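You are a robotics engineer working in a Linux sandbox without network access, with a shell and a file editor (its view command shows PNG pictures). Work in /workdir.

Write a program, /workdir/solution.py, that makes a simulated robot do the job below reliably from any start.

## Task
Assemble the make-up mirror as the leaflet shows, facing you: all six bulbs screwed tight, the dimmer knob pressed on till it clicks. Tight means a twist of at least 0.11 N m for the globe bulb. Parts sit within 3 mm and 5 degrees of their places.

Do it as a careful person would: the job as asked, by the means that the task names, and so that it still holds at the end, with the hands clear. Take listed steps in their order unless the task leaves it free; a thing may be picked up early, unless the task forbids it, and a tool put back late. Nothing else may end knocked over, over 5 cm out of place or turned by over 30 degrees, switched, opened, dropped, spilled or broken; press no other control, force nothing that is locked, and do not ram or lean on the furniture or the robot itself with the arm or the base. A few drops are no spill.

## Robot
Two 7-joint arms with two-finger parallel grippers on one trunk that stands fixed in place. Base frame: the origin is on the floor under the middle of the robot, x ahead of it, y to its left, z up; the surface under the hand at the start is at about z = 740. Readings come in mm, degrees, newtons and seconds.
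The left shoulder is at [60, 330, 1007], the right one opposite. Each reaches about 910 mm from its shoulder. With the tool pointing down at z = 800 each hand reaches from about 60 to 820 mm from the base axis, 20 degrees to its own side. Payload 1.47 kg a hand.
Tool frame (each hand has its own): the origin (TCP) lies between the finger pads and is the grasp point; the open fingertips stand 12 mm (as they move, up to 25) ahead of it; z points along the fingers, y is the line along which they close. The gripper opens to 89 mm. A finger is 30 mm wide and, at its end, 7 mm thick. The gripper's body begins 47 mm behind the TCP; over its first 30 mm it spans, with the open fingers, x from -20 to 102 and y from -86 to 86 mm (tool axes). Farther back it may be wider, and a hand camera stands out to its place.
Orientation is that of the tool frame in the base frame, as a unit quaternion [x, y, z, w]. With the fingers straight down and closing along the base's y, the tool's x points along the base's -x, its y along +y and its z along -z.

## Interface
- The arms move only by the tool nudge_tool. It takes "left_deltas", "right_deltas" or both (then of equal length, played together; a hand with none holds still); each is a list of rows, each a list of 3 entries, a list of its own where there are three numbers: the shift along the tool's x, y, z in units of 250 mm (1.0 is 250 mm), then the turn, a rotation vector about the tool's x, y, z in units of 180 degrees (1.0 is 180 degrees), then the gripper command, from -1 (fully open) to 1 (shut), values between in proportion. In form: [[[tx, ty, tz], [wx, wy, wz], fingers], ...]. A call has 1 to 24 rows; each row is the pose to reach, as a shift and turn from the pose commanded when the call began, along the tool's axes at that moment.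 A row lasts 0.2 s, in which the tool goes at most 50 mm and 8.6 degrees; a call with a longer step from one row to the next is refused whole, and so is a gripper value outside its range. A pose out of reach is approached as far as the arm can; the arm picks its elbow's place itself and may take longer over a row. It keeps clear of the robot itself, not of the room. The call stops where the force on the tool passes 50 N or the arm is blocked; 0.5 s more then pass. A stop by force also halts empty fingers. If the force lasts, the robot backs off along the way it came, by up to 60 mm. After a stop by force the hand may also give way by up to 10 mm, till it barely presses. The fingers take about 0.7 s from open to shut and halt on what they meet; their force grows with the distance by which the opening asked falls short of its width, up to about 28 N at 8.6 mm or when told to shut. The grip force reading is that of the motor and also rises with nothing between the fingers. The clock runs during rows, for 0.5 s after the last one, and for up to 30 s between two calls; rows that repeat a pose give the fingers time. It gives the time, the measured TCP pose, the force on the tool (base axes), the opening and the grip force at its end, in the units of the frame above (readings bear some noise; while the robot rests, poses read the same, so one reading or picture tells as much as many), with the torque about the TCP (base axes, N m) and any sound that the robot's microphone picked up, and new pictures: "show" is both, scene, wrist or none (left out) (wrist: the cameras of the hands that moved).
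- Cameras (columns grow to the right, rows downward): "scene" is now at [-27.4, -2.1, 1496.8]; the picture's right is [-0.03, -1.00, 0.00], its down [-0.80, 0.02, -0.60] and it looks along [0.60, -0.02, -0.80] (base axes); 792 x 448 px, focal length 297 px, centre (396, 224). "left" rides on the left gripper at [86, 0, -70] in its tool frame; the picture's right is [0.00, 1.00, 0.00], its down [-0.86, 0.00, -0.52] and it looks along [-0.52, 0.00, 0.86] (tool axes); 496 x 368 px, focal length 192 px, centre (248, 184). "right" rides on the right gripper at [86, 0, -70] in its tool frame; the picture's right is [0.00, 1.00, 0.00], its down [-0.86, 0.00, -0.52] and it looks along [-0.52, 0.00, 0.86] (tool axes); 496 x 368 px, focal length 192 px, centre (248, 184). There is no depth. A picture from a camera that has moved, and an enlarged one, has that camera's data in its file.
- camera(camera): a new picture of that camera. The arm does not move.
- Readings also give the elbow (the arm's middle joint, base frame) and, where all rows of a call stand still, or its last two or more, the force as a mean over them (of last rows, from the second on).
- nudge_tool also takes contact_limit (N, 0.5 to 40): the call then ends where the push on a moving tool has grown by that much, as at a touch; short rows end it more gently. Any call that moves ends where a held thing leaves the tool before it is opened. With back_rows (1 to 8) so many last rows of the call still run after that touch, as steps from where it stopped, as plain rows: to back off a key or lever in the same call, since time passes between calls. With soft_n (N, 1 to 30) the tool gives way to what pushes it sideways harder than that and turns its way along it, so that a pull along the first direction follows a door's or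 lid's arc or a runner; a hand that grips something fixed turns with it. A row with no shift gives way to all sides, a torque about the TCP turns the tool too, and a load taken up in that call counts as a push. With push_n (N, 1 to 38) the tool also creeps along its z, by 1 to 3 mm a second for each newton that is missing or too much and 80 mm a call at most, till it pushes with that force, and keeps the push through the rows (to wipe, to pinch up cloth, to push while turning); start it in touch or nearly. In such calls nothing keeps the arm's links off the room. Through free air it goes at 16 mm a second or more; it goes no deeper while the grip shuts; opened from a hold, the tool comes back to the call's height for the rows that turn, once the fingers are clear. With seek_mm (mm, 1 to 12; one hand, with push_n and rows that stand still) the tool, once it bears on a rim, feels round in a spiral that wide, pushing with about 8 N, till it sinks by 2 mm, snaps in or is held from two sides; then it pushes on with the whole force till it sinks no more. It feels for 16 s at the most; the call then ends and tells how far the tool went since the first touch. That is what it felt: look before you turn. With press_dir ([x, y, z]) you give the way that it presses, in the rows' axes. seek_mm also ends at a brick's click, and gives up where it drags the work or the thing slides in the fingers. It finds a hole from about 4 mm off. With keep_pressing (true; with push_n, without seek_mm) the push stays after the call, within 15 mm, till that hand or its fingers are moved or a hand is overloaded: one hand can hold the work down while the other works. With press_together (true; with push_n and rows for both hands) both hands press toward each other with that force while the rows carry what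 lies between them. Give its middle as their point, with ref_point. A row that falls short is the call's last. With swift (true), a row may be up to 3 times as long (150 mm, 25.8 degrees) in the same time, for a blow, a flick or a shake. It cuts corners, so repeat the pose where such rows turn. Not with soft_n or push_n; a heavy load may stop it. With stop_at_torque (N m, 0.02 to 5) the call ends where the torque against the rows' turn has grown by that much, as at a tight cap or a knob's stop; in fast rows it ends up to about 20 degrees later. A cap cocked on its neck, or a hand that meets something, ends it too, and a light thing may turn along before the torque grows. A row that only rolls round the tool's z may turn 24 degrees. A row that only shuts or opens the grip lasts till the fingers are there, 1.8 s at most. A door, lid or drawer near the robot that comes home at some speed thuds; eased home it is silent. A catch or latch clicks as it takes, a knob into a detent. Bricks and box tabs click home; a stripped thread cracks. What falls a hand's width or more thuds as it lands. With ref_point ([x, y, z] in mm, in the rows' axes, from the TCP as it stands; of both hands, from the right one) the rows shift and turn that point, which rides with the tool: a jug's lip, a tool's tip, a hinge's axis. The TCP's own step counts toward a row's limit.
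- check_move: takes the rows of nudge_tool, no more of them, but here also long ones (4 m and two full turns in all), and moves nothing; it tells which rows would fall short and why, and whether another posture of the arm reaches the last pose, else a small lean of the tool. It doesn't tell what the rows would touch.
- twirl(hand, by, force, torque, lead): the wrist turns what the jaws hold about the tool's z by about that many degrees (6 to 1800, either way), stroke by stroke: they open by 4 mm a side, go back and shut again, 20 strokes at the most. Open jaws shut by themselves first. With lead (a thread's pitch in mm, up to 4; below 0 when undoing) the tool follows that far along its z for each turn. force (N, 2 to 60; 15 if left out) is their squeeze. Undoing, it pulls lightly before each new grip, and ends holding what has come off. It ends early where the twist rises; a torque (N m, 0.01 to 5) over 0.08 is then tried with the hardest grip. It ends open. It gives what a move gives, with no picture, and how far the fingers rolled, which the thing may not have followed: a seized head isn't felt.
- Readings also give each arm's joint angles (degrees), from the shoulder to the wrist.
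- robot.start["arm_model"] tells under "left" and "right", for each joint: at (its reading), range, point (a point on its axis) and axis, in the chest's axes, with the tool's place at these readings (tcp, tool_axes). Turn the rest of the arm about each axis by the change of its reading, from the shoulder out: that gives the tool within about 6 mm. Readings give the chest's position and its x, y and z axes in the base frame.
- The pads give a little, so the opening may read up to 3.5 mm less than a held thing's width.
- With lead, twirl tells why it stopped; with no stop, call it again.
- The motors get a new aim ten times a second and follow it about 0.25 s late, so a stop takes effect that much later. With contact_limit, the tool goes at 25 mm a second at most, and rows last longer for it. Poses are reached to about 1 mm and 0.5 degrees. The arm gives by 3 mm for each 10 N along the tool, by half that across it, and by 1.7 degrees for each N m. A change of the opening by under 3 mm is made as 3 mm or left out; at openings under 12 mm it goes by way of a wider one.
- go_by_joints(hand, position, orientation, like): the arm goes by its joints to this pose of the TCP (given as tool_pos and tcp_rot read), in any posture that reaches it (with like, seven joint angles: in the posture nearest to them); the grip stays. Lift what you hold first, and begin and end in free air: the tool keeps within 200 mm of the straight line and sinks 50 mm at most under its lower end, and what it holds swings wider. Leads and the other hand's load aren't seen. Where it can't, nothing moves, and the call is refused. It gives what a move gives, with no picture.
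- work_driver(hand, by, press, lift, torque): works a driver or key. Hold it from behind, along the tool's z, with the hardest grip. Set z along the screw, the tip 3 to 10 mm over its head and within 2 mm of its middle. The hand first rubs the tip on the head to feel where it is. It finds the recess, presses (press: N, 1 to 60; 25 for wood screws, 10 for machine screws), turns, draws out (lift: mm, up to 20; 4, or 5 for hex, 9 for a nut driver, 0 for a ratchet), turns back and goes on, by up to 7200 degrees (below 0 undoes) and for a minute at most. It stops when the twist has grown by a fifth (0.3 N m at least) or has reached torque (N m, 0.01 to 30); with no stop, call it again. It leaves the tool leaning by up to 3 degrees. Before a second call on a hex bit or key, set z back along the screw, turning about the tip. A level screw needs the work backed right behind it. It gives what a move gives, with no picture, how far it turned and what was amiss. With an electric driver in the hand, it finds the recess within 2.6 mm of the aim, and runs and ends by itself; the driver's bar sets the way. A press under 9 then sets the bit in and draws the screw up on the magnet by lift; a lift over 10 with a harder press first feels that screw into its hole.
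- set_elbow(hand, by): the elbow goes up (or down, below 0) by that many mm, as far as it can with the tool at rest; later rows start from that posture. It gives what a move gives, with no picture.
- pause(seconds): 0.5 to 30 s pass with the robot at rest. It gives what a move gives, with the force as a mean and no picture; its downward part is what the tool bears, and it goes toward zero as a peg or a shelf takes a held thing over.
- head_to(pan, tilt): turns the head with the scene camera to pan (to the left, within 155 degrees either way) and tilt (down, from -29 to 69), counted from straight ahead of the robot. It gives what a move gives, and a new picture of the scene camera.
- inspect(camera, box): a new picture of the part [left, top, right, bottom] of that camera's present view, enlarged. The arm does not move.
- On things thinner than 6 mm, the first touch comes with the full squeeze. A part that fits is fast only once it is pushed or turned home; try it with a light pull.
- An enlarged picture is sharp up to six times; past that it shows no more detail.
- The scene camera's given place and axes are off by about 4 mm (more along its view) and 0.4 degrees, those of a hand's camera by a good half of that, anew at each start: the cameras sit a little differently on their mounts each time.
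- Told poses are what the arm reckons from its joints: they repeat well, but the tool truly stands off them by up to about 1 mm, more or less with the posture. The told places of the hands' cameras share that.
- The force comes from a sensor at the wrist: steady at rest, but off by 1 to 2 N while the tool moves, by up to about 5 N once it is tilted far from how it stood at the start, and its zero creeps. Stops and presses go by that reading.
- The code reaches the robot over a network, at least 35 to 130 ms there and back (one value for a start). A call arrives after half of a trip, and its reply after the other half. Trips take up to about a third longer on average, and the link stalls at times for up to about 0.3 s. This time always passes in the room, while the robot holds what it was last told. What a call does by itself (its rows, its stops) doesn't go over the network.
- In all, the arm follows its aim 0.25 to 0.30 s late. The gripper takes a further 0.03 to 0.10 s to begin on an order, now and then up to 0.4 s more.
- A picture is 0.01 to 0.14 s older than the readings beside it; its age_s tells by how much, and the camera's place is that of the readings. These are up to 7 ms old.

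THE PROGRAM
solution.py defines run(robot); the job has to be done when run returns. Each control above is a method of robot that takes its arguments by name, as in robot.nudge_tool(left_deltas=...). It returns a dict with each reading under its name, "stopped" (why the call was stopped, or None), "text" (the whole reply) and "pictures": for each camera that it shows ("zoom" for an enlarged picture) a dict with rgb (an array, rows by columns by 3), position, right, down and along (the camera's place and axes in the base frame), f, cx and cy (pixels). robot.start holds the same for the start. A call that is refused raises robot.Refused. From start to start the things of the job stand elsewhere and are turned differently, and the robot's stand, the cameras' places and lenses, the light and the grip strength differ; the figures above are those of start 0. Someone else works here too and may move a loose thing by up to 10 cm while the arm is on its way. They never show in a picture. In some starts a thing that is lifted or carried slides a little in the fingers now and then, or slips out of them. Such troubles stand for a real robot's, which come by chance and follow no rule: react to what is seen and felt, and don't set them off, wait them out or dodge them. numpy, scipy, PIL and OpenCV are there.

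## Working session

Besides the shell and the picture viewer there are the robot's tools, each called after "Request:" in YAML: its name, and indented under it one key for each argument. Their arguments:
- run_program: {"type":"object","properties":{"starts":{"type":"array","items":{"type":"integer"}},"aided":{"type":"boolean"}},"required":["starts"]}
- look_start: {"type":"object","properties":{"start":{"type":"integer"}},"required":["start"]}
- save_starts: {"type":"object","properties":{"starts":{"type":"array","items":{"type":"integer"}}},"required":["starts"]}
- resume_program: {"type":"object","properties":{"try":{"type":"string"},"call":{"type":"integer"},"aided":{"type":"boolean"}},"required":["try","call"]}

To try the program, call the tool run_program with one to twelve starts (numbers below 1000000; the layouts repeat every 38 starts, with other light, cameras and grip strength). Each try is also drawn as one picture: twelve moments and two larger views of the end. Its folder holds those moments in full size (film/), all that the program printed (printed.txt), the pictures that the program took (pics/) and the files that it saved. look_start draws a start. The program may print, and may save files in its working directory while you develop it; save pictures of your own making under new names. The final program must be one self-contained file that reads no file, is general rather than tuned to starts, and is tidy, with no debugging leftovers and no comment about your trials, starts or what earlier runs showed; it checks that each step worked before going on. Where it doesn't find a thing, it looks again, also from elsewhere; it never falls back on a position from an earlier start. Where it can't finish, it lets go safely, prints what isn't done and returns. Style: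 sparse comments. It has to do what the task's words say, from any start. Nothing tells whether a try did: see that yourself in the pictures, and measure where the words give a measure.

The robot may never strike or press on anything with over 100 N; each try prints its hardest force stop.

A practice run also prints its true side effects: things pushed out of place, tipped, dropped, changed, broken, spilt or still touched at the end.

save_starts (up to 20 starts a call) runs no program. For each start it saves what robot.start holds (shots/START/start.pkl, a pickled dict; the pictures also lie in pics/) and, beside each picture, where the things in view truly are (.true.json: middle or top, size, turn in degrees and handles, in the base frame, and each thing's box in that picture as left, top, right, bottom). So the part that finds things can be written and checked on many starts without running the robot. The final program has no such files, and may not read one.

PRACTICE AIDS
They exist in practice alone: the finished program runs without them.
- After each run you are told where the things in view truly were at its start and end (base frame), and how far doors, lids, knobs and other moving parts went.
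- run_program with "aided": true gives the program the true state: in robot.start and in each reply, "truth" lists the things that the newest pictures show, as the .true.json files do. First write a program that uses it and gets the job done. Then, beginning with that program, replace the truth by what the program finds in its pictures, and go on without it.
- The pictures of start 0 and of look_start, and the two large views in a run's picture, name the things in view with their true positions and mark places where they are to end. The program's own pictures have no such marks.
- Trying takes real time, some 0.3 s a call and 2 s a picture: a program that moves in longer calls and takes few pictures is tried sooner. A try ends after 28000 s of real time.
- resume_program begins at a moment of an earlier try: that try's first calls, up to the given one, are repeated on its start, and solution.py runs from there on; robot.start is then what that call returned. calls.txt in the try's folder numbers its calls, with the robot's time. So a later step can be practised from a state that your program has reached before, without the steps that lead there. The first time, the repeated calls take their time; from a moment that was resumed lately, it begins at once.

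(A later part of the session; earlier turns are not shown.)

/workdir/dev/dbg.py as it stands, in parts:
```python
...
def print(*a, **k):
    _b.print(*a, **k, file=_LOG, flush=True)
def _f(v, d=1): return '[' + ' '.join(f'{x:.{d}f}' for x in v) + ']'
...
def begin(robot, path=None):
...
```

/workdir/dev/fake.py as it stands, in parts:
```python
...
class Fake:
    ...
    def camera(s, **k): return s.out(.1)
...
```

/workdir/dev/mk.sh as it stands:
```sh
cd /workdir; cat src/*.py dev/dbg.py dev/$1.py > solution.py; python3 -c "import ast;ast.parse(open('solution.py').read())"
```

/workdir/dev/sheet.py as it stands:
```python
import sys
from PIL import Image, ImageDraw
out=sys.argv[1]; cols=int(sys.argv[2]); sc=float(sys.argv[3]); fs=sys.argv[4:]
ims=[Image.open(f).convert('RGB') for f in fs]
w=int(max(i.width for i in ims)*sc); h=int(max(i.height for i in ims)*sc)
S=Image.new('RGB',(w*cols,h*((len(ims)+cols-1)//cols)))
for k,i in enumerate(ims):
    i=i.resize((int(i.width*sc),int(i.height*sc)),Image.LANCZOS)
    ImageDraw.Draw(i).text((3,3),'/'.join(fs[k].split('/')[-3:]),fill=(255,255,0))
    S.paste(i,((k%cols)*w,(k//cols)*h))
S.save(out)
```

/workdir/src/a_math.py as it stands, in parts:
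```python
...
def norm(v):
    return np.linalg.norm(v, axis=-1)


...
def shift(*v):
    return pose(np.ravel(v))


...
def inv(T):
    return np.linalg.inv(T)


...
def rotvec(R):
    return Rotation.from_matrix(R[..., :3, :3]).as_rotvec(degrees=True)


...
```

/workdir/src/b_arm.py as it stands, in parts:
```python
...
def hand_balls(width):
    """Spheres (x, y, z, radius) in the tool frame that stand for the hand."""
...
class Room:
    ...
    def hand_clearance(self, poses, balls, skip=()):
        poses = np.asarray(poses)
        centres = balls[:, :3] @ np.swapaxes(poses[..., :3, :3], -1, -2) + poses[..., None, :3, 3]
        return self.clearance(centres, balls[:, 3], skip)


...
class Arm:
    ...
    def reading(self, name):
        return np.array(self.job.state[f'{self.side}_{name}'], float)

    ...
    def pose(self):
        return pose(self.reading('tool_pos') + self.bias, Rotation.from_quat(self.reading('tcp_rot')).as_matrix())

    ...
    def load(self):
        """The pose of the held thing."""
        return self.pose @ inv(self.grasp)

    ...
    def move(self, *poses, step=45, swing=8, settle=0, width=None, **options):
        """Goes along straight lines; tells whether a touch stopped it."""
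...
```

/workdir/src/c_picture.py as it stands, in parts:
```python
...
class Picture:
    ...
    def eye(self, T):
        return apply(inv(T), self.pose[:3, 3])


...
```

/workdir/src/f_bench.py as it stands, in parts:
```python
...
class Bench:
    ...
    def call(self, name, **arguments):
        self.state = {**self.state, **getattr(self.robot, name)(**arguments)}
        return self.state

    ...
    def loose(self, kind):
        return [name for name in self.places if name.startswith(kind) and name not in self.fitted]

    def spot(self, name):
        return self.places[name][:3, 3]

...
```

```bash
cd /workdir && python3 dev/sheet.py /tmp/a.png 2 1.3 runs/013_start1/pics/050_zoom.png runs/013_start1/pics/055_zoom.png runs/013_start1/pics/059_zoom.png runs/013_start1/pics/064_zoom.png; grep -n "stopped" runs/013_start1/log.txt | cut -c150-520; head -40 runs/013_start1/log.txt | cut -c1-200
```

```text
ow 5 (right hand): the force on the tool changed by as much as was asked; the commanded pose now lies on the row's line, as far along as the tool got
w 5 (right hand): the force on the tool changed by as much as was asked; the commanded pose now lies on the row's line, as far along as the tool got
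ow 4 (right hand): the force on the tool changed by as much as was asked; the commanded pose now lies on the row's line, as far along as the tool got
#1 t=1.1 head L pan=0 tilt=52 p=[444.6 128.5 1037.8] F=[-0.1 0.0 0.1] T=[0.00 -0.02 0.00] op=88.8 q=[52 -10 -23 115 -4 74 -149] 
>> survey
#2 t=5.0 go_b L  p=[316.2 366.2 1102.4] F=[0.0 0.0 0.2] T=[0.00 -0.01 0.00] op=88.8 q=[-7 -42 -1 130 -0 92 1] 
#3 t=8.5 go_b R  p=[316.2 -365.7 1102.6] F=[-0.3 -0.2 -0.1] T=[0.03 -0.05 0.01] op=88.8 q=[-8 -42 -0 130 -0 92 0] 
    frame at [417.9 -123.1 789.1] err [-0.1 -4.1 0.1] yaw 6.1/6.0 tilt 0.0/0 (#9)
    foot at [665.3 -144.8 767.0] err [2.3 -4.8 0.0] yaw -100.1/-100.0 tilt 0.0/0 (#9)
    knob at [462.9 -451.5 757.0] err [-0.1 -5.5 0.0] yaw 0.0/-100.0 tilt 0.0/0 (#9)
    dish at [588.7 179.9 761.0] err [1.7 -3.1 0.0] yaw -0.0/-92.0 tilt 0.0/0 (#9)
    bulb 9 at [658.7 185.7 757.3] err [-6.3 -5.3 -6.7] yaw -26.6/-71.0 tilt 0.0/68 (#9)
    bulb 10 at [608.8 88.0 757.3] err [12.8 2.0 -11.7] yaw -26.6/93.0 tilt 0.0/93 (#9)
    bulb 11 at [473.2 165.7 757.3] err [-7.8 3.7 -6.7] yaw -26.6/23.0 tilt 0.0/70 (#9)
    bulb 12 at [489.6 -383.2 757.3] err [-2.4 -17.2 -9.7] yaw -26.6/146.0 tilt 0.0/88 (#9)
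    bulb 13 at [401.5 -375.5 749.3] err [-11.5 -9.5 -11.7] yaw -26.6/119.0 tilt 0.0/92 (#9)
    bulb 14 at [618.8 -362.7 757.3] err [-3.2 -15.7 -6.7] yaw -26.6/70.0 tilt 0.0/70 (#9)
>> calibrate left
#10 t=17.3 go_b L  p=[414.8 -91.5 1021.2] F=[-0.2 0.1 -0.1] T=[0.00 -0.02 0.01] op=88.8 q=[34 15 19 90 -5 75 -57] 
#12 t=19.9 nudg6 L  p=[414.4 -92.1 1021.1] F=[-0.1 0.0 0.2] T=[0.00 -0.02 0.01] op=88.8 q=[41 15 10 90 -3 76 42] 
#14 t=21.7 nudg6 L  p=[414.5 -92.3 1021.0] F=[0.3 0.0 0.1] T=[0.00 0.04 0.01] op=88.8 q=[49 14 1 90 -0 76 140] 
   mount [ 1.15 -2.26  0.41 -0.04  0.09  0.04]
    frame at [418.4 -119.5 789.2] err [0.4 -0.5 0.2] yaw 6.1/6.0 tilt 0.0/0 (#15)
#16 t=25.9 go_b L  p=[316.0 366.4 1102.1] F=[0.1 -0.1 0.2] T=[0.02 0.01 0.02] op=88.8 q=[-8 -42 -0 130 -0 92 0] 
>> calibrate right
#17 t=30.8 nudg8 R  p=[414.5 -87.6 1020.5] F=[0.2 0.2 0.5] T=[-0.04 0.03 -0.01] op=88.8 q=[-5 -12 36 118 7 72 54] 
#19 t=32.6 nudg6 R  p=[414.3 -88.5 1020.1] F=[0.0 0.0 0.2] T=[0.00 0.01 0.00] op=88.8 q=[6 -11 26 118 5 71 -44] 
#21 t=34.4 nudg6 R  p=[414.6 -88.2 1020.5] F=[0.1 0.0 0.2] T=[-0.01 0.00 0.00] op=88.8 q=[16 -10 17 118 3 71 -143] 
   mount [-1.37 -0.58 -0.67 -0.11 -0.04 -0.01]
    frame at [418.1 -119.4 789.0] err [0.1 -0.4 -0.0] yaw 6.2/6.0 tilt 0.1/0 (#22)
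#23 t=38.5 go_b R  p=[315.9 -366.0 1102.2] F=[0.1 0.0 0.0] T=[0.00 0.01 0.01] op=88.8 q=[-8 -42 0 130 -0 92 0] 
>> survey
    frame at [418.2 -119.3 789.0] err [0.2 -0.3 -0.0] yaw 6.2/6.0 tilt 0.0/0 (#30)
    foot at [664.6 -140.4 767.0] err [1.6 -0.4 -0.0] yaw -100.1/-100.0 tilt 0.0/0 (#30)
    knob at [463.3 -445.3 757.0] err [0.3 0.7 0.0] yaw 0.0/-100.0 tilt 0.0/0 (#30)
    dish at [587.9 182.5 761.0] err [0.9 -0.5 0.0] yaw -0.0/-92.0 tilt 0.0/0 (#30)
    bulb 23 at [656.0 187.4 757.3] err [-9.0 -3.6 -6.7] yaw -26.6/-71.0 tilt 0.0/68 (#30)
    bulb 24 at [473.2 167.7 757.3] err [-7.8 5.7 -6.7] yaw -26.6/23.0 tilt 0.0/70 (#30)
    bulb 25 at [489.6 -377.2 757.3] err [-2.4 -11.2 -9.7] yaw -26.6/146.0 tilt 0.0/88 (#30)
    bulb 26 at [606.8 90.0 757.3] err [10.8 4.0 -11.7] yaw -26.6/93.0 tilt 0.0/93 (#30)
    bulb 27 at [403.8 -370.1 749.3] err [-9.2 -4.1 -11.7] yaw -26.6/119.0 tilt 0.0/92 (#30)
    bulb 28 at [618.8 -356.7 757.3] err [-3.2 -9.7 -6.7] yaw -26.6/70.0 tilt 0.0/70 (#30)
== saved prepare at call 30
```

View /tmp/a.png

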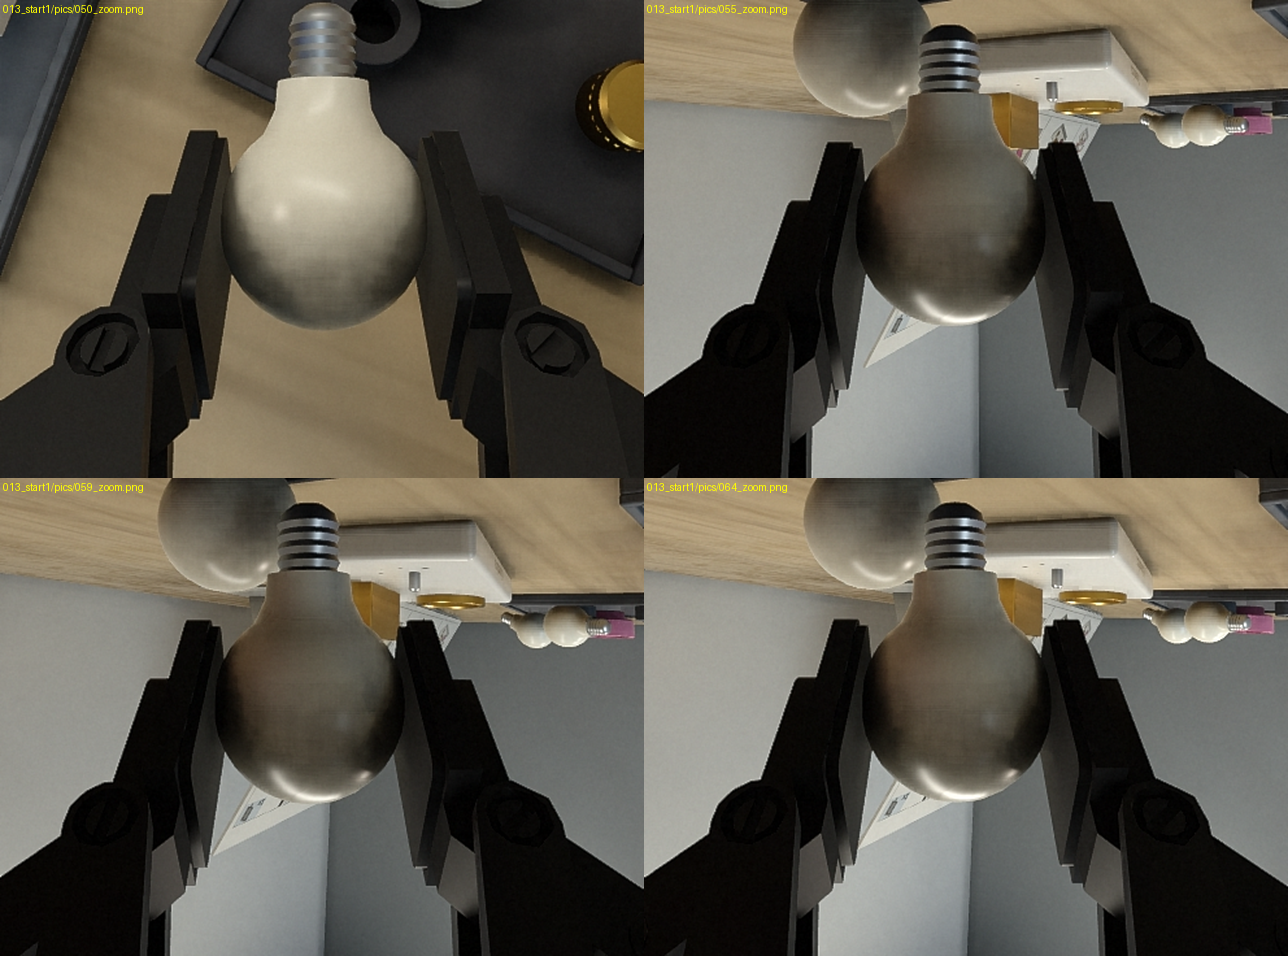

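```bash
cd /workdir && cat > dev/e12.py <<'EOF'
def run(robot):
    job = begin(robot, '/workdir/runs/013_start1/state_failed.pkl'); arm = job.right
    arm.move(shift(0, 0, 50) @ arm.pose, settle=1)
    def raw(): return pose(arm.reading('tool_pos'), Rotation.from_quat(arm.reading('tcp_rot')).as_matrix())
    T = raw()
    job.call('go_by_joints', hand='right', position=(T[:3,3] + (0,0,10)).tolist(), orientation=Rotation.from_matrix(T[:3, :3]).as_quat().tolist(), like=np.degrees(arm.joints).tolist())
    C = shift(0, 0, 10) @ T
    def show(tag): 
        P = raw(); print(f'      {tag} err', _f(P[:3,3] - C[:3,3], 2), _f(rotvec(P @ inv(C)), 2))
    show('joints')
    for d, n, st in [((0,0,0),1,0),((0,0,0),3,0),((0,0,-10),2,0),((0,0,0),3,0),((0,0,-10),2,1),((0,0,-3),2,1),((0,0,-1),1,0),((0,0,-1),1,0),((0,0,15),2,1),((0,0,0),3,0),((0,0,-10),8,1),((.5,0,0),1,0),((.5,0,0),1,0),((.5,0,0),1,0),((-.5,0,0),1,0),((-.5,0,0),1,0),((-.5,0,0),1,0),((0,.5,0),1,0),((0,.5,0),1,0),((0,-.5,0),1,0),((0,-.5,0),1,0),((0,0,10),2,1),((0,0,-10),2,1),((0,0,10),2,1),((0,0,-10),2,1),((0,0,10),2,5),((0,0,-10),2,5)]:
        N = shift(d) @ C
        rows = [inv(C) @ shift(np.array(d) * (k + 1) / n) @ C for k in range(n)]
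        arm.rows(rows + rows[-1:] * st); C = N; show(f'{d} {n} {st}')
    job.call('pause', seconds=2); show('pause')
EOF
sh dev/mk.sh e12
```

```text
(no output)
```

Request:
resume_program:
  try: "013_start1"
  call: 56
  aided: true

```text
start 1: the program ran to its end; ended at 110 s after 30 calls; force stops 0; side effects: bm bulb4 is still touched; picture: runs/014_start1/film.png
truly, at the start (base frame, mm): mirror foot middle [663.0, -140.0, 767.0], turned -100.0 degrees; mirror frame middle [418.0, -119.0, 789.0], turned 6.0 degrees; ring dish middle [587.0, 183.0, 761.0], turned -92.0 degrees; dimmer knob middle [463.0, -446.0, 757.0], turned -100.0 degrees; globe bulb middle [481.0, 162.0, 764.0], turned 23.0 degrees; globe bulb middle [596.0, 86.0, 769.0], turned 93.0 degrees; globe bulb middle [665.0, 191.0, 764.0], turned -71.0 degrees; globe bulb middle [413.0, -366.0, 761.0], turned 119.0 degrees; globe bulb middle [492.0, -366.0, 767.0], turned 146.0 degrees; globe bulb middle [622.0, -347.0, 764.0], turned 70.0 degrees; grey bulb board middle [556.0, 155.0, 750.0], turned -92.0 degrees; frame rest middle [418.0, -123.0, 756.0], turned -84.0 degrees; black bulb board middle [531.0, -401.0, 750.0], turned -95.0 degrees
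truly, at the end (base frame, mm): mirror foot middle [663.0, -140.0, 767.0], turned -100.0 degrees; mirror frame middle [418.0, -119.0, 789.0], turned 6.0 degrees; ring dish middle [587.0, 183.0, 761.0], turned -92.0 degrees; dimmer knob middle [463.0, -445.0, 757.0], turned -100.0 degrees; globe bulb middle [481.0, 162.0, 764.0], turned 23.0 degrees; globe bulb middle [596.0, 86.0, 769.0], turned 93.0 degrees; globe bulb middle [665.0, 191.0, 764.0], turned -71.0 degrees; globe bulb middle [578.0, -372.0, 829.0], turned -106.0 degrees; globe bulb middle [492.0, -366.0, 767.0], turned 147.0 degrees; globe bulb middle [627.0, -348.0, 764.0], turned 29.0 degrees; black bulb board middle [531.0, -401.0, 750.0], turned -95.0 degrees; pyjama shorts middle [706.0, -616.0, 774.0], its own corners (two of the hem, then the upper outer ends) [[716.0, -571.0, 741.0], [587.0, -580.0, 741.0], [588.0, -684.0, 745.0], [736.0, -710.0, 742.0]], the middle of its top edge [630.0, -637.0, 741.0], 18% lying open; frame rest middle [418.0, -123.0, 756.0], turned -84.0 degrees
```

```bash
cd /workdir && grep -v "^#" runs/014_start1/log.txt | cut -c1-200; grep "^#" runs/014_start1/log.txt | head -5 | cut -c1-200
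```

```text
      joints err [-0.20 0.30 0.10] [-0.09 -0.05 -0.04]
      (0, 0, 0) 1 0 err [-0.10 0.30 -0.10] [-0.09 -0.05 -0.04]
      (0, 0, 0) 3 0 err [-0.20 0.40 -0.10] [-0.09 -0.05 -0.04]
      (0, 0, -10) 2 0 err [0.00 0.30 -0.20] [-0.09 -0.05 -0.04]
      (0, 0, 0) 3 0 err [0.00 0.20 -0.10] [-0.09 -0.05 -0.04]
      (0, 0, -10) 2 1 err [-0.10 -0.30 0.00] [-0.09 -0.05 -0.04]
      (0, 0, -3) 2 1 err [-0.30 -0.20 0.30] [-0.09 -0.05 -0.04]
      (0, 0, -1) 1 0 err [-0.40 -0.10 0.00] [-0.09 -0.05 -0.04]
      (0, 0, -1) 1 0 err [-0.20 -0.20 -0.10] [-0.09 -0.05 -0.04]
      (0, 0, 15) 2 1 err [-0.50 0.70 -0.20] [-0.09 -0.05 -0.04]
      (0, 0, 0) 3 0 err [-0.50 0.70 -0.30] [-0.09 -0.05 -0.04]
      (0, 0, -10) 8 1 err [-0.30 0.40 -0.20] [0.00 -0.00 0.00]
      (0.5, 0, 0) 1 0 err [0.50 0.30 0.00] [-0.14 -0.07 0.05]
      (0.5, 0, 0) 1 0 err [-0.10 0.30 0.00] [-0.14 -0.07 0.05]
      (0.5, 0, 0) 1 0 err [0.20 0.20 -0.20] [-0.14 -0.07 0.05]
      (-0.5, 0, 0) 1 0 err [-0.40 0.30 -0.10] [-0.14 -0.07 0.05]
      (-0.5, 0, 0) 1 0 err [0.20 0.20 -0.10] [-0.14 -0.07 0.05]
      (-0.5, 0, 0) 1 0 err [-0.10 0.30 -0.10] [-0.14 -0.07 0.05]
      (0, 0.5, 0) 1 0 err [0.00 -0.20 -0.10] [-0.14 -0.07 0.05]
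      (0, 0.5, 0) 1 0 err [0.20 0.40 -0.20] [-0.14 -0.07 0.05]
      (0, -0.5, 0) 1 0 err [0.20 0.70 -0.20] [-0.14 -0.07 0.05]
      (0, -0.5, 0) 1 0 err [0.10 0.00 -0.30] [-0.14 -0.07 0.05]
      (0, 0, 10) 2 1 err [-0.30 0.00 -0.30] [-0.14 -0.07 0.05]
      (0, 0, -10) 2 1 err [0.00 0.20 -0.60] [0.02 -0.04 0.05]
      (0, 0, 10) 2 1 err [-0.40 0.10 -0.30] [-0.09 -0.05 -0.04]
      (0, 0, -10) 2 1 err [-0.20 0.40 -0.50] [-0.09 -0.05 -0.04]
      (0, 0, 10) 2 5 err [-0.30 0.10 0.00] [-0.09 -0.05 -0.04]
      (0, 0, -10) 2 5 err [0.00 0.20 0.30] [-0.09 -0.05 -0.04]
      pause err [0.00 0.30 0.30] [-0.09 -0.05 -0.04]
#57 t=77.6 nudg3 R  p=[571.9 -379.3 860.3] F=[-0.4 -0.3 -0.3] T=[0.04 -0.04 -0.01] op=39.2 q=[89 -45 -105 134 13 21 85] 
#58 t=78.5 go_b R  p=[571.7 -379.0 870.4] F=[-0.5 -0.5 -0.2] T=[0.05 -0.05 -0.01] op=39.2 q=[87 -44 -103 134 14 22 86] 
#59 t=79.2 nudg1 R  p=[571.8 -379.0 870.2] F=[-0.5 -0.4 -0.2] T=[0.04 -0.05 -0.02] op=39.2 q=[88 -44 -103 134 14 22 86] 
#60 t=80.4 nudg3 R  p=[571.7 -378.9 870.2] F=[-0.4 -0.4 0.0] T=[0.03 -0.02 0.00] op=39.2 q=[88 -44 -103 134 14 22 86] 
#61 t=81.4 nudg2 R  p=[571.9 -379.0 860.1] F=[-0.3 -0.5 -0.1] T=[0.04 -0.04 0.01] op=39.2 q=[89 -45 -105 134 13 21 85] 
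```

```bash
cd /workdir && cat > dev/e12.py <<'EOF'
def run(robot):
    job = begin(robot, '/workdir/runs/013_start1/state_failed.pkl'); arm = job.right
    P = arm.pose
    print([(n, _f(job.spot(n))) for n in job.loose('holder')]); print(_f(arm.load[:3, 3]))
    def top(dx=0, dy=0): arm.move(shift(0,0,8) @ arm.pose, shift(dx, dy, 8) @ P, shift(dx, dy, 4) @ P, settle=1)
    def look():
        arm.camera.look([arm.load[:3, 3], arm.load[:3, 3] - 35 * Z], 25); t = [t for t in job.state['truth'] if 'globe' in t['name'] or 'board' in t['name']]
        print('     ', [(x['centre'], x['yaw'], x['tilt']) for x in t if norm(np.array(x['centre']) - arm.load[:3, 3]) < 70])
    look()
    top(); look()
    for k in range(7):
        arm.rows([inv(arm.pose) @ shift(0, 0, -1.5) @ arm.pose] * 3)
        if norm(arm.reading('contact_force')) > 12: break
    look()
    top(); print('soft')
    arm.move(shift(0, 0, -10) @ P, step=1, settle=1, soft_n=1, contact_limit=10); look()
    top(); print('seek')
    arm.rows([np.eye(4)] * 2, push_n=8, seek_mm=4, press_dir=(-arm.pose[2, :3]).tolist()); print(job.state['text'][:600]); look()
EOF
sh dev/mk.sh e12
```

```text
(no output)
```

Request:
resume_program:
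  try: "013_start1"
  call: 56
  aided: true

```text
start 1: the program ran to its end; ended at 111 s after 17 calls; force stops 0; side effects: bm bulb4 is still touched; picture: runs/015_start1/film.png
truly, at the start (base frame, mm): mirror foot middle [663.0, -140.0, 767.0], turned -100.0 degrees; mirror frame middle [418.0, -119.0, 789.0], turned 6.0 degrees; ring dish middle [587.0, 183.0, 761.0], turned -92.0 degrees; dimmer knob middle [463.0, -446.0, 757.0], turned -100.0 degrees; globe bulb middle [481.0, 162.0, 764.0], turned 23.0 degrees; globe bulb middle [596.0, 86.0, 769.0], turned 93.0 degrees; globe bulb middle [665.0, 191.0, 764.0], turned -71.0 degrees; globe bulb middle [413.0, -366.0, 761.0], turned 119.0 degrees; globe bulb middle [492.0, -366.0, 767.0], turned 146.0 degrees; globe bulb middle [622.0, -347.0, 764.0], turned 70.0 degrees; grey bulb board middle [556.0, 155.0, 750.0], turned -92.0 degrees; frame rest middle [418.0, -123.0, 756.0], turned -84.0 degrees; black bulb board middle [531.0, -401.0, 750.0], turned -95.0 degrees
truly, at the end (base frame, mm): mirror foot middle [663.0, -140.0, 767.0], turned -100.0 degrees; mirror frame middle [418.0, -119.0, 789.0], turned 6.0 degrees; ring dish middle [587.0, 183.0, 761.0], turned -92.0 degrees; dimmer knob middle [466.0, -445.0, 757.0], turned -100.0 degrees; globe bulb middle [481.0, 162.0, 764.0], turned 23.0 degrees; globe bulb middle [596.0, 86.0, 769.0], turned 93.0 degrees; globe bulb middle [665.0, 191.0, 764.0], turned -71.0 degrees; globe bulb middle [578.0, -372.0, 778.0], turned -108.0 degrees; globe bulb middle [493.0, -365.0, 767.0], turned 150.0 degrees; globe bulb middle [627.0, -346.0, 764.0], turned 38.0 degrees; black bulb board middle [532.0, -400.0, 750.0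], turned -94.0 degrees; pyjama shorts middle [706.0, -616.0, 774.0], its own corners (two of the hem, then the upper outer ends) [[716.0, -571.0, 741.0], [587.0, -580.0, 741.0], [588.0, -684.0, 745.0], [736.0, -710.0, 742.0]], the middle of its top edge [630.0, -637.0, 741.0], 18% lying open; frame rest middle [418.0, -123.0, 756.0], turned -84.0 degrees
```

```bash
cd /workdir && cut -c1-420 runs/015_start1/log.txt | sed 's/q=\[[^]]*\]//'; python3 dev/sheet.py /tmp/a.png 3 1 runs/015_start1/pics/*zoom.png
```

```text
[('holder 16', '[459.3 -364.2 760.8]'), ('holder 17', '[519.1 -369.1 760.8]'), ('holder 18', '[578.9 -374.0 760.8]'), ('holder 20', '[481.3 126.8 761.0]'), ('holder 21', '[541.3 124.3 760.9]'), ('holder 22', '[601.2 121.7 760.9]')]
[578.8 -373.4 800.6]
      [([579.0, -372.0, 789.0], -106.0, 4), ([622.0, -347.0, 764.0], 67.0, 70)]
#58 t=77.9 nudg4 R  p=[572.2 -378.8 814.6] F=[-0.3 -0.2 -0.3] T=[0.04 -0.04 0.00] op=39.2  
      [([579.0, -372.0, 793.0], -106.0, 4), ([627.0, -348.0, 764.0], 29.0, 70)]
#60 t=79.2 nudg3 R  p=[572.1 -378.9 813.1] F=[-0.3 -0.4 -0.1] T=[0.03 -0.03 0.01] op=39.2  
#61 t=80.3 nudg3 R  p=[572.2 -378.9 811.2] F=[-0.5 -0.4 -0.1] T=[0.05 -0.04 0.01] op=39.2  
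#62 t=81.5 nudg3 R  p=[572.3 -378.9 810.2] F=[-0.7 -0.4 -0.1] T=[0.04 -0.07 -0.03] op=39.2  
#63 t=82.9 nudg3 R  p=[571.9 -379.5 807.7] F=[-1.2 -1.2 -0.1] T=[0.02 -0.03 -0.02] op=39.2  
#64 t=84.1 nudg3 R  p=[571.5 -379.4 806.8] F=[-0.6 -0.6 -0.1] T=[0.01 -0.03 0.00] op=39.2  
#65 t=85.2 nudg3 R  p=[571.7 -378.8 805.7] F=[-0.9 -1.9 0.2] T=[-0.05 -0.02 -0.01] op=39.2  
#66 t=86.4 nudg3 R  p=[571.8 -378.9 804.3] F=[-0.7 -0.9 -0.1] T=[0.03 -0.04 0.00] op=39.2  
      [([578.0, -372.0, 783.0], -106.0, 3), ([625.0, -347.0, 764.0], 43.0, 71), ([532.0, -400.0, 750.0], -95.0, 0)]
#68 t=87.8 nudg4 R  p=[572.5 -378.3 814.5] F=[-0.4 -0.2 -0.2] T=[0.03 -0.05 -0.01] op=39.2  
soft
#69 t=91.6 nudg16 R soft_n=1 contact_limit=10 p=[572.6 -378.5 800.0] F=[-0.3 -0.5 0.0] T=[0.00 -0.04 -0.01] op=39.2  
      [([579.0, -372.0, 779.0], -106.0, 3), ([625.0, -347.0, 764.0], 43.0, 70), ([532.0, -400.0, 750.0], -95.0, 0)]
#71 t=93.0 nudg4 R  p=[572.7 -378.9 814.4] F=[-0.5 -0.2 -0.2] T=[0.02 -0.05 -0.02] op=39.2  
seek
#72 t=111.0 nudg2 R push_n=8 seek_mm=4 p=[571.7 -377.8 798.3] F=[1.7 -3.7 8.9] T=[-0.03 -0.16 -0.01] op=39.2  the right tool went since the first touch: [-0.5, 0.8, -1.4]
t: 111.0
left_tool_pos: [316.0, 365.9, 1102.2]
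left_tcp_rot: [0.998, 0.07, 0.002, 0.001]
left_contact_force: [0.3, 0.3, -0.2]
left_mean force: [0.09, 0.09, 0.12]
left_torque: [-0.03, 0.04, 0.02]
left_opening: 88.8
left_gripper_force: 0.1
left_joint angles: [-7.6, -42.2, -0.3, 130.2, -0.1, 91.8, 0.2]
left_elbow: [-97.0, 309.0, 1258.8]
right_tool_pos: [571.7, -377.8, 798.3]
right_tcp_rot: [-0.427, 0.802, 0.165, 0.384]
right_contact_force: [1.7, -3.7, 8.9]
right_mean force: [-0.6, -0.89, 7.27]
right_torque: [-0.03, -0.16, -0.01]
right_opening: 39.2
right_gripper_force: 23.9
right_joint angles: [9
      [([578.0, -372.0, 778.0], -108.0, 4), ([627.0, -346.0, 764.0], 38.0, 70), ([532.0, -400.0, 750.0], -94.0, 0)]
```

View /tmp/a.png

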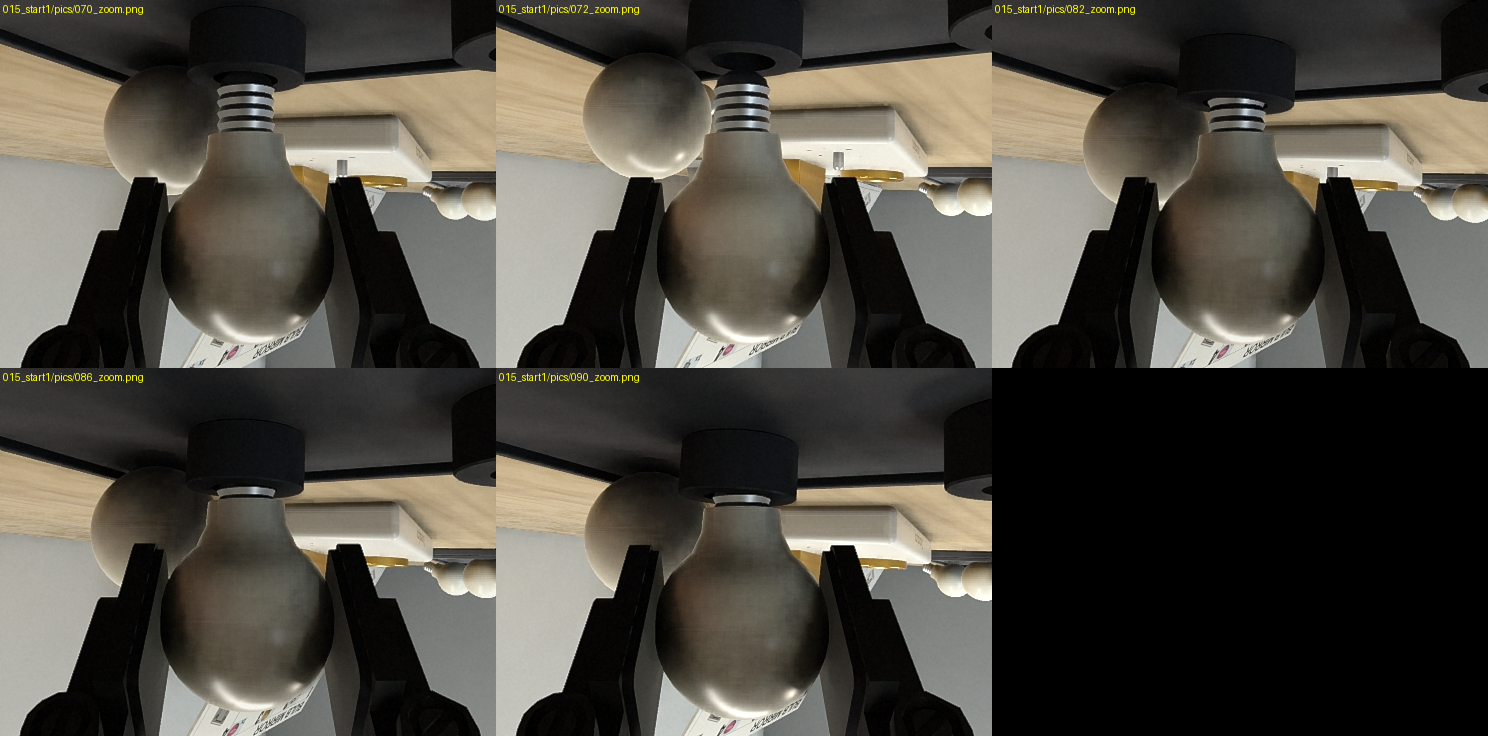

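```bash
cd /workdir && cat dev/off.py && cat > /tmp/t.py <<'EOF'
import sys; sys.path.insert(0,'/workdir/dev')
from off import *
job = load('013_start1','failed'); arm = job.right
print(arm.pose, job.seen)
for n in job.loose('bulb'): print(n, job.spot(n), job.places[n][:3,2])
for dz in (0,-5,-11):
  for w in (40, 51):
    P = shift(0,0,dz) @ arm.pose
    for n in job.loose('bulb'):
        g = job.room.hand_clearance(P, hand_balls(w), [k for k in job.room.things if k != n])
        if g < 30: print(dz, w, n, g)
EOF
python3 /tmp/t.py; sed -n 40,52p runs/013_start1/log.txt | cut -c1-200
```

```text
"""offline: load a saved job state"""
exec(open('/workdir/dev/vt.py').read())
exec(open('/workdir/dev/dbg.py').read())
class Dummy:
    class Refused(Exception): pass
    start = {}
def load(run, tag): return begin(Dummy(), f'/workdir/runs/{run}/state_{tag}.pkl')
[[  -0.34   -0.82    0.46  572.84]
 [  -0.56    0.57    0.6  -379.5 ]
 [  -0.75   -0.05   -0.66  810.87]
 [   0.      0.      0.      1.  ]] {'bulb 27', 'bulb 25'}
bulb 23 [655.96 187.35 768.  ] [-0. -0. -1.]
bulb 24 [473.25 167.73 768.  ] [-0. -0. -1.]
bulb 26 [606.84  89.97 768.  ] [-0. -0. -1.]
bulb 28 [ 618.8  -356.66  768.  ] [-0. -0. -1.]
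bulb 25 [ 488.02 -377.28  768.44] [ 0.34  0.94 -0.01]
0 40 bulb 28 19.330294036865233
0 51 bulb 28 20.967924499511717
-5 40 bulb 28 16.228041076660155
-5 51 bulb 28 17.86266174316406
-11 40 bulb 28 12.102960968017577
-11 40 bulb 25 29.91915512084961
-11 51 bulb 28 13.75086441040039
-11 51 bulb 25 28.755355834960938
== saved prepare at call 30
>> look_round right
#31 t=46.4 go_b R  p=[399.2 -406.7 905.7] F=[0.0 0.1 0.1] T=[-0.01 0.00 0.01] op=88.8 q=[53 -51 -76 141 -21 62 -86] 
    knob at [463.5 -445.4 757.0] err [0.5 0.6 0.0] yaw 0.0/-100.0 tilt 0.0/0 (#34)
    bulb 25 at [491.6 -367.2 768.4] err [-0.4 -1.2 1.4] yaw -19.7/146.0 tilt 89.6/88 (#34)
    bulb 27 at [412.9 -366.5 760.8] err [-0.1 -0.5 -0.2] yaw -68.1/119.0 tilt 91.0/92 (#34)
>> stand_bulb right bulb 27
>> take right bulb 27
#35 t=54.1 go_b R  p=[350.5 -391.6 823.0] F=[-0.3 0.0 0.2] T=[0.00 -0.01 0.00] op=88.8 q=[39 -36 -103 165 -123 -9 35] 
#36 t=55.1 nudg2 R  p=[350.7 -391.6 823.0] F=[-0.2 -0.3 0.2] T=[0.03 -0.01 0.03] op=50.7 q=[40 -35 -103 165 -123 -9 35] 
#38 t=56.0 nudg1 R  p=[373.6 -380.0 794.2] F=[-0.1 -0.4 0.4] T=[0.03 0.01 0.04] op=50.7 q=[50 -51 -111 162 -132 6 40] 
#39 t=58.1 nudg8 R contact_limit=5 p=[393.6 -373.1 770.4] F=[-0.2 -0.2 0.1] T=[0.01 -0.01 0.02] op=50.7 q=[57 -60 -115 159 -135 14 41] 
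#40 t=59.6 nudg1 R  p=[393.2 -372.9 770.0] F=[-0.3 -0.3 0.1] T=[0.03 -0.01 0.02] op=39.2 q=[58 -60 -115 159 -135 14 41] 
```

```bash
cd /workdir && cat dev/vt.py dev/t4.py dev/t5.py dev/t6.py; ls runs
```

```text
"""offline vision test helpers"""
import os; os.environ['FAKE']='1'; os.environ['OMP_NUM_THREADS']='1'
import glob, json, re, time, pickle
from PIL import Image
exec(''.join(open(f).read() for f in sorted(glob.glob('/workdir/src/*.py'))))
np.set_printoptions(precision=2, suppress=True, linewidth=200)
class Cam:
    def __init__(s): s.mount = np.zeros(6)
def shot(f):
    p = json.load(open(f.replace('.png', '.json'))); p['rgb'] = np.array(Image.open(f).convert('RGB')); return p
def pic(f, cam=None):
    s = shot(f); p = Picture(s, cam or Cam()); p.rgb = s['rgb']; p.name = f; return p
def zooms(d): return sorted(glob.glob(d + '/pics/*_zoom.png'))
def draw(p, items, sc=2, crop=None):
    im = cv2.resize(p.rgb, None, fx=sc, fy=sc, interpolation=cv2.INTER_CUBIC); U = []
    for outline, T in items:
        e, u, n = p.trace(outline(p.eye(T)), T); U.append(u)
        for a, b in zip(u, n):
            q = ((a + .5) * sc - .5); cv2.circle(im, tuple((q * 8).astype(int)), 8, (0, 255, 255), -1, cv2.LINE_AA, 3)
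    if crop and len(np.vstack(U)):
        U = np.vstack(U) * sc; c = (U.min(0) + U.max(0)) / 2; im = cv2.getRectSubPix(im, (crop, crop), tuple(map(float, c)))
    return im
def sheet(ims, cols, out='/workdir/v/a.png'):
    h = max(i.shape[0] for i in ims); w = max(i.shape[1] for i in ims); S = np.zeros((h * ((len(ims) + cols - 1) // cols), w * cols, 3), 'u1')
    for k, i in enumerate(ims): S[k // cols * h:k // cols * h + i.shape[0], k % cols * w:k % cols * w + i.shape[1]] = i
    Image.fromarray(S).save(out)
def label(im, t): im = np.ascontiguousarray(im); cv2.putText(im, t, (3, 14), 0, .45, (255, 255, 0), 1, cv2.LINE_AA); return im
def survey(d):
    """scene overview, calibration pictures and close-ups of an e9 run"""
    Z_ = zooms(d); T = json.load(open(d + '/truth.json')); names = [l.split(None, 2)[2].strip() for l in open(d + '/log.txt') if l.startswith('PIC')]
    st = int(d.split('start')[-1]); cams = {'left': Cam(), 'right': Cam()}; out = dict(truth=T, cal={'left': [], 'right': []}, close=[], cams=cams, scene=[f for f in Z_[:4]])
    c = [t for t in T if t['name'] == 'mirror frame'][0]; k = 4
    nl = sum(1 for n in names if 'foot' not in n and json.loads(n[n.index('['):])[1] > c['centre'][1])
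    for h, ns in (('left', names[:nl]), ('right', names[nl:])):
        out['cal'][h] = [pic(f, cams[h]) for f in Z_[k:k + 3]]; k += 3
        for n in ns:
            cc = json.loads(n[n.index('['):]); out['close'].append(([t for t in T if t['centre'] == cc][0], pic(Z_[k], cams[h]))); k += 1
    out['F'] = flat(*c['centre'][:2], 781, c['yaw']) @ shift(0, 31, 0); return out
def misses(p, outline, T, window=1.5):
    """signed edge misses in mm (outward +), edges"""
    edges, u, normals = p.trace(outline(p.eye(T)), T); k = p.f / apply(inv(p.pose) @ T, edges[:, :3])[:, 2]
    w = max(3, window * k.mean()); s = np.arange(-w - 1.5, w + 1.6, .5)
    strips = sum(p.at(u[:, None] + normals[:, None] * s[:, None] + d * normals[:, None, ::-1] * [1, -1]) for d in (-1.5, 0, 1.5)) / 3
    st, s = contrast(strips[:, :-4] - strips[:, 4:], edges[:, 9:]), s[2:-2]
    i, n = st[:, 1:-1].argmax(1) + 1, np.arange(len(u)); a, b, c = st[n, i - 1], st[n, i], st[n, i + 1]
    return (s[i] + .25 * np.clip((a - c) / np.minimum(a - 2 * b + c, -1e-6), -2, 2)) / k, b, edges
def tune(make, x0, cases, steps, rounds=2):
    """cases(outline) -> [(picture, T)]; coordinate search on robust miss"""
    def cost(x):
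        o = make(*x); m = np.concatenate([misses(p, o, T)[0] for p, T in cases(o)]); return np.mean(1 - np.exp(-(m / .5) ** 2)), np.median(np.abs(m))
    x = np.array(x0, float); best = cost(x)
    for r in range(rounds):
        for i in range(len(x)):
            for sg in (1, -1):
                while steps[i]:
                    y = x.copy(); y[i] += sg * steps[i] / (r + 1); c = cost(y)
                    if c[0] < best[0] - 1e-3: x, best = y, c
                    else: break
        print(x, best)
    return x
def surveys():
    Ss = [survey(d) for d in sorted(glob.glob('/workdir/runs/010*'))]
    for S in Ss:
        for hd in ('left', 'right'):
            P = S['cal'][hd]; fit(P, frame_outline, S['F'], (8, 8, .7, .1, .1, 2), 6, mount=(2.5, 2.5, 5, .25, .25, .25))
    return Ss
def tpose(t):
    c = t['centre']; n = t['name']
    if 'foot' in n: return flat(c[0], c[1], TABLE, t['yaw'])
    if 'knob' in n or 'dish' in n: return flat(c[0], c[1], t['foot_top_z'][1], t['yaw'])
    if 'board' in n: return flat(c[0], c[1], BOARD_TOP, t['yaw'] + 90)
def mosaic(files, f=900):
    shots = [shot(x) for x in files]; W, H = 1650, 760; middle = np.array([825., 330]); canvas = np.full((H, W, 3), 110, np.uint8)
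    for sh in sorted(shots, key=lambda s: s['f']):
        s = f / sh['f']; place = np.c_[s * np.eye(2), middle - .5 - s * (np.array([sh['cx'], sh['cy']]) - .5)]
        cv2.warpAffine(sh['rgb'], place, (W, H), canvas, borderMode=cv2.BORDER_TRANSPARENT)
    p = Picture({**shots[0], 'rgb': canvas, 'f': f, 'cx': middle[0], 'cy': middle[1]}, Cam()); p.rgb = canvas; return p
def overviews():
    for d in sorted(glob.glob('/workdir/runs/010*')) + [x for x in sorted(glob.glob('/workdir/runs/009*')) if int(x.split('start')[1]) not in (1, 6, 11, 14)]:
        yield d, mosaic(zooms(d)[:4]), json.load(open(d + '/truth.json'))
exec(open('/workdir/dev/vt.py').read())
ims=[]
for d,p,TR in overviews():
    t0=time.time(); C=np.array([550,0,760.]); tt=[]
    def tm(): tt.append(time.time()-t0-sum(tt))
    def err(T,key):
        c=[t for t in TR if key in t['name']]
        if T is None or not c: return 'none'
        t=min(c,key=lambda t:norm(np.array(t['centre'][:2])-T[:2,3])); return '%.0f'%norm(np.array(t['centre'][:2])-T[:2,3])+('/%.0f'%wrap(yaw_of(T)-t['yaw']) if key in('foot','mirror frame') else '')
    st,Tb=find_table(p);tm()
    sf,F=find_frame(p,C,500);tm()
    offF=lambda q: not within(F@shift(0,-31,0),(100,155),q)
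    sl,Lf=find_leaflet(p,np.array([F[0,3]+350,F[1,3]+200,740]),100);tm()
    offL=lambda q: not within(Lf@shift(300,0,0),(300,260),q)
    so,O=find_foot(p,C,600,lambda q:offF(q) and offL(q));tm()
    free=lambda q: offF(q) and offL(q) and not within(O,(100,57),q) and abs(q[1]-Tb[1,3])<600 and q[0]>Tb[0,3]
    B=find_boards(p,C,650,free);tm()
    sk,K=find_round(p,knob_outline,np.add(GOLD,(.4,0,0)),13,BOARD_TOP+18,C,650,free)
    sd,D=find_round(p,dish_outline,PINK,28,BOARD_TOP+26,C,650,free);tm()
    G=find_globes(p,C,650,free);tm()
    print(d[-7:],'tab %.2f'%st,Tb[:2,3].round(),'fr %.2f'%sf,err(F@shift(0,-31,0),'mirror frame'),'leaf %.2f'%sl,'foot %.2f'%so,err(O,'foot'),'brd',['%.2f %s'%(s,err(T,'board')) for s,T in B],'knob %.2f'%sk,err(K,'knob'),'dish %.2f'%sd,err(D,'dish'),'\n     ',['%.2f %s'%(s,err(T,'globe')) for s,T in G],np.array(tt).round(1))
    items=[(table_outline,Tb),(frame_outline,F),(tongue_outline,F),(leaflet_outline,Lf),(foot_outline,O),(knob_outline,K),(dish_outline,D)]+[(board_outline,T) for s,T in B]+[(globe_outline,T) for s,T in G]+[(holder_outline,shift(h)) for s,T in B for h in holders_on(p,T)]
    ims.append(label(draw(p,[i for i in items if i[1] is not None],1),d))
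pickle.dump(ims,open('/tmp/ims.pkl','wb'))
sheet([i[60:720,100:1550] for i in ims[:2]],1)
exec(open('/workdir/dev/vt.py').read())
Ss=surveys(); ims=[]; C=[]
for S in Ss:
    M=mosaic(S['scene'])
    for t,p in S['close']:
        if 'globe' not in t['name']: continue
        t0=time.time(); c=np.array(t['centre'])
        G=find_globes(p,c,25,lambda q:True)
        sh,g=fit_globe(p,G[0][1][:3,3]); sc,ax=bulb_axis([(p,g)]); s2,B=fit([p],bulb_outline,bulb_at(g,ax),(1,1,1,5,5,0),2)
        s3,T=match(M,globe_outline,[shift(g)],12); s4,gs=fit_globe(M,T[:3,3]); a1=bulb_axis([(M,gs)])[1]; a2=bulb_axis([(M,gs),(p,g)])[1]
        print('%.2f %.0f %.2f'%(sh,sc,s2),(apply(B,(0,0,11))-c).round(1),'tilt %.0f fit %.0f scene %.0f (%.0f) both %.0f true %d'%(angle(ax,-Z),angle(B[:3,2],-Z),angle(a1,-Z),angle(a1,a2),angle(a2,-Z),t['tilt']),'view %.0f'%angle(p.eye(B),Z),'%.1fs'%(time.time()-t0))
        ims.append(draw(p,[(bulb_outline,B)],.9,crop=220)); C.append((p,B,t))
sheet(ims,6)
exec(open('/workdir/dev/off.py').read())
j=load('011_start1','prepare')
for yaw in (-100,0,90,170):
    A=flat(690,-140,740,yaw); j.note('foot',A); t=time.time(); g=j.foot_goal(); print(g[:3,3],time.time()-t)
    for arm in j.arms:
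        M=j.foot_moves(arm,A,g); m=min(M,key=lambda m:m[0]); print(yaw,arm.side,len(M),round(m[0],1),[(T[:3,3].round().tolist(),round(yaw_of(T))) for T in m[2]],round(time.time()-t,1))
002_start1
003_start0
004_start0
005_start0
006_start0
007_start17
008_start0
008_start17
009_start1
009_start11
009_start13
009_start14
009_start16
009_start18
009_start2
009_start3
009_start4
009_start6
010_start1
010_start11
010_start14
010_start6
011_start1
012_start1
013_start1
014_start1
015_start1
```

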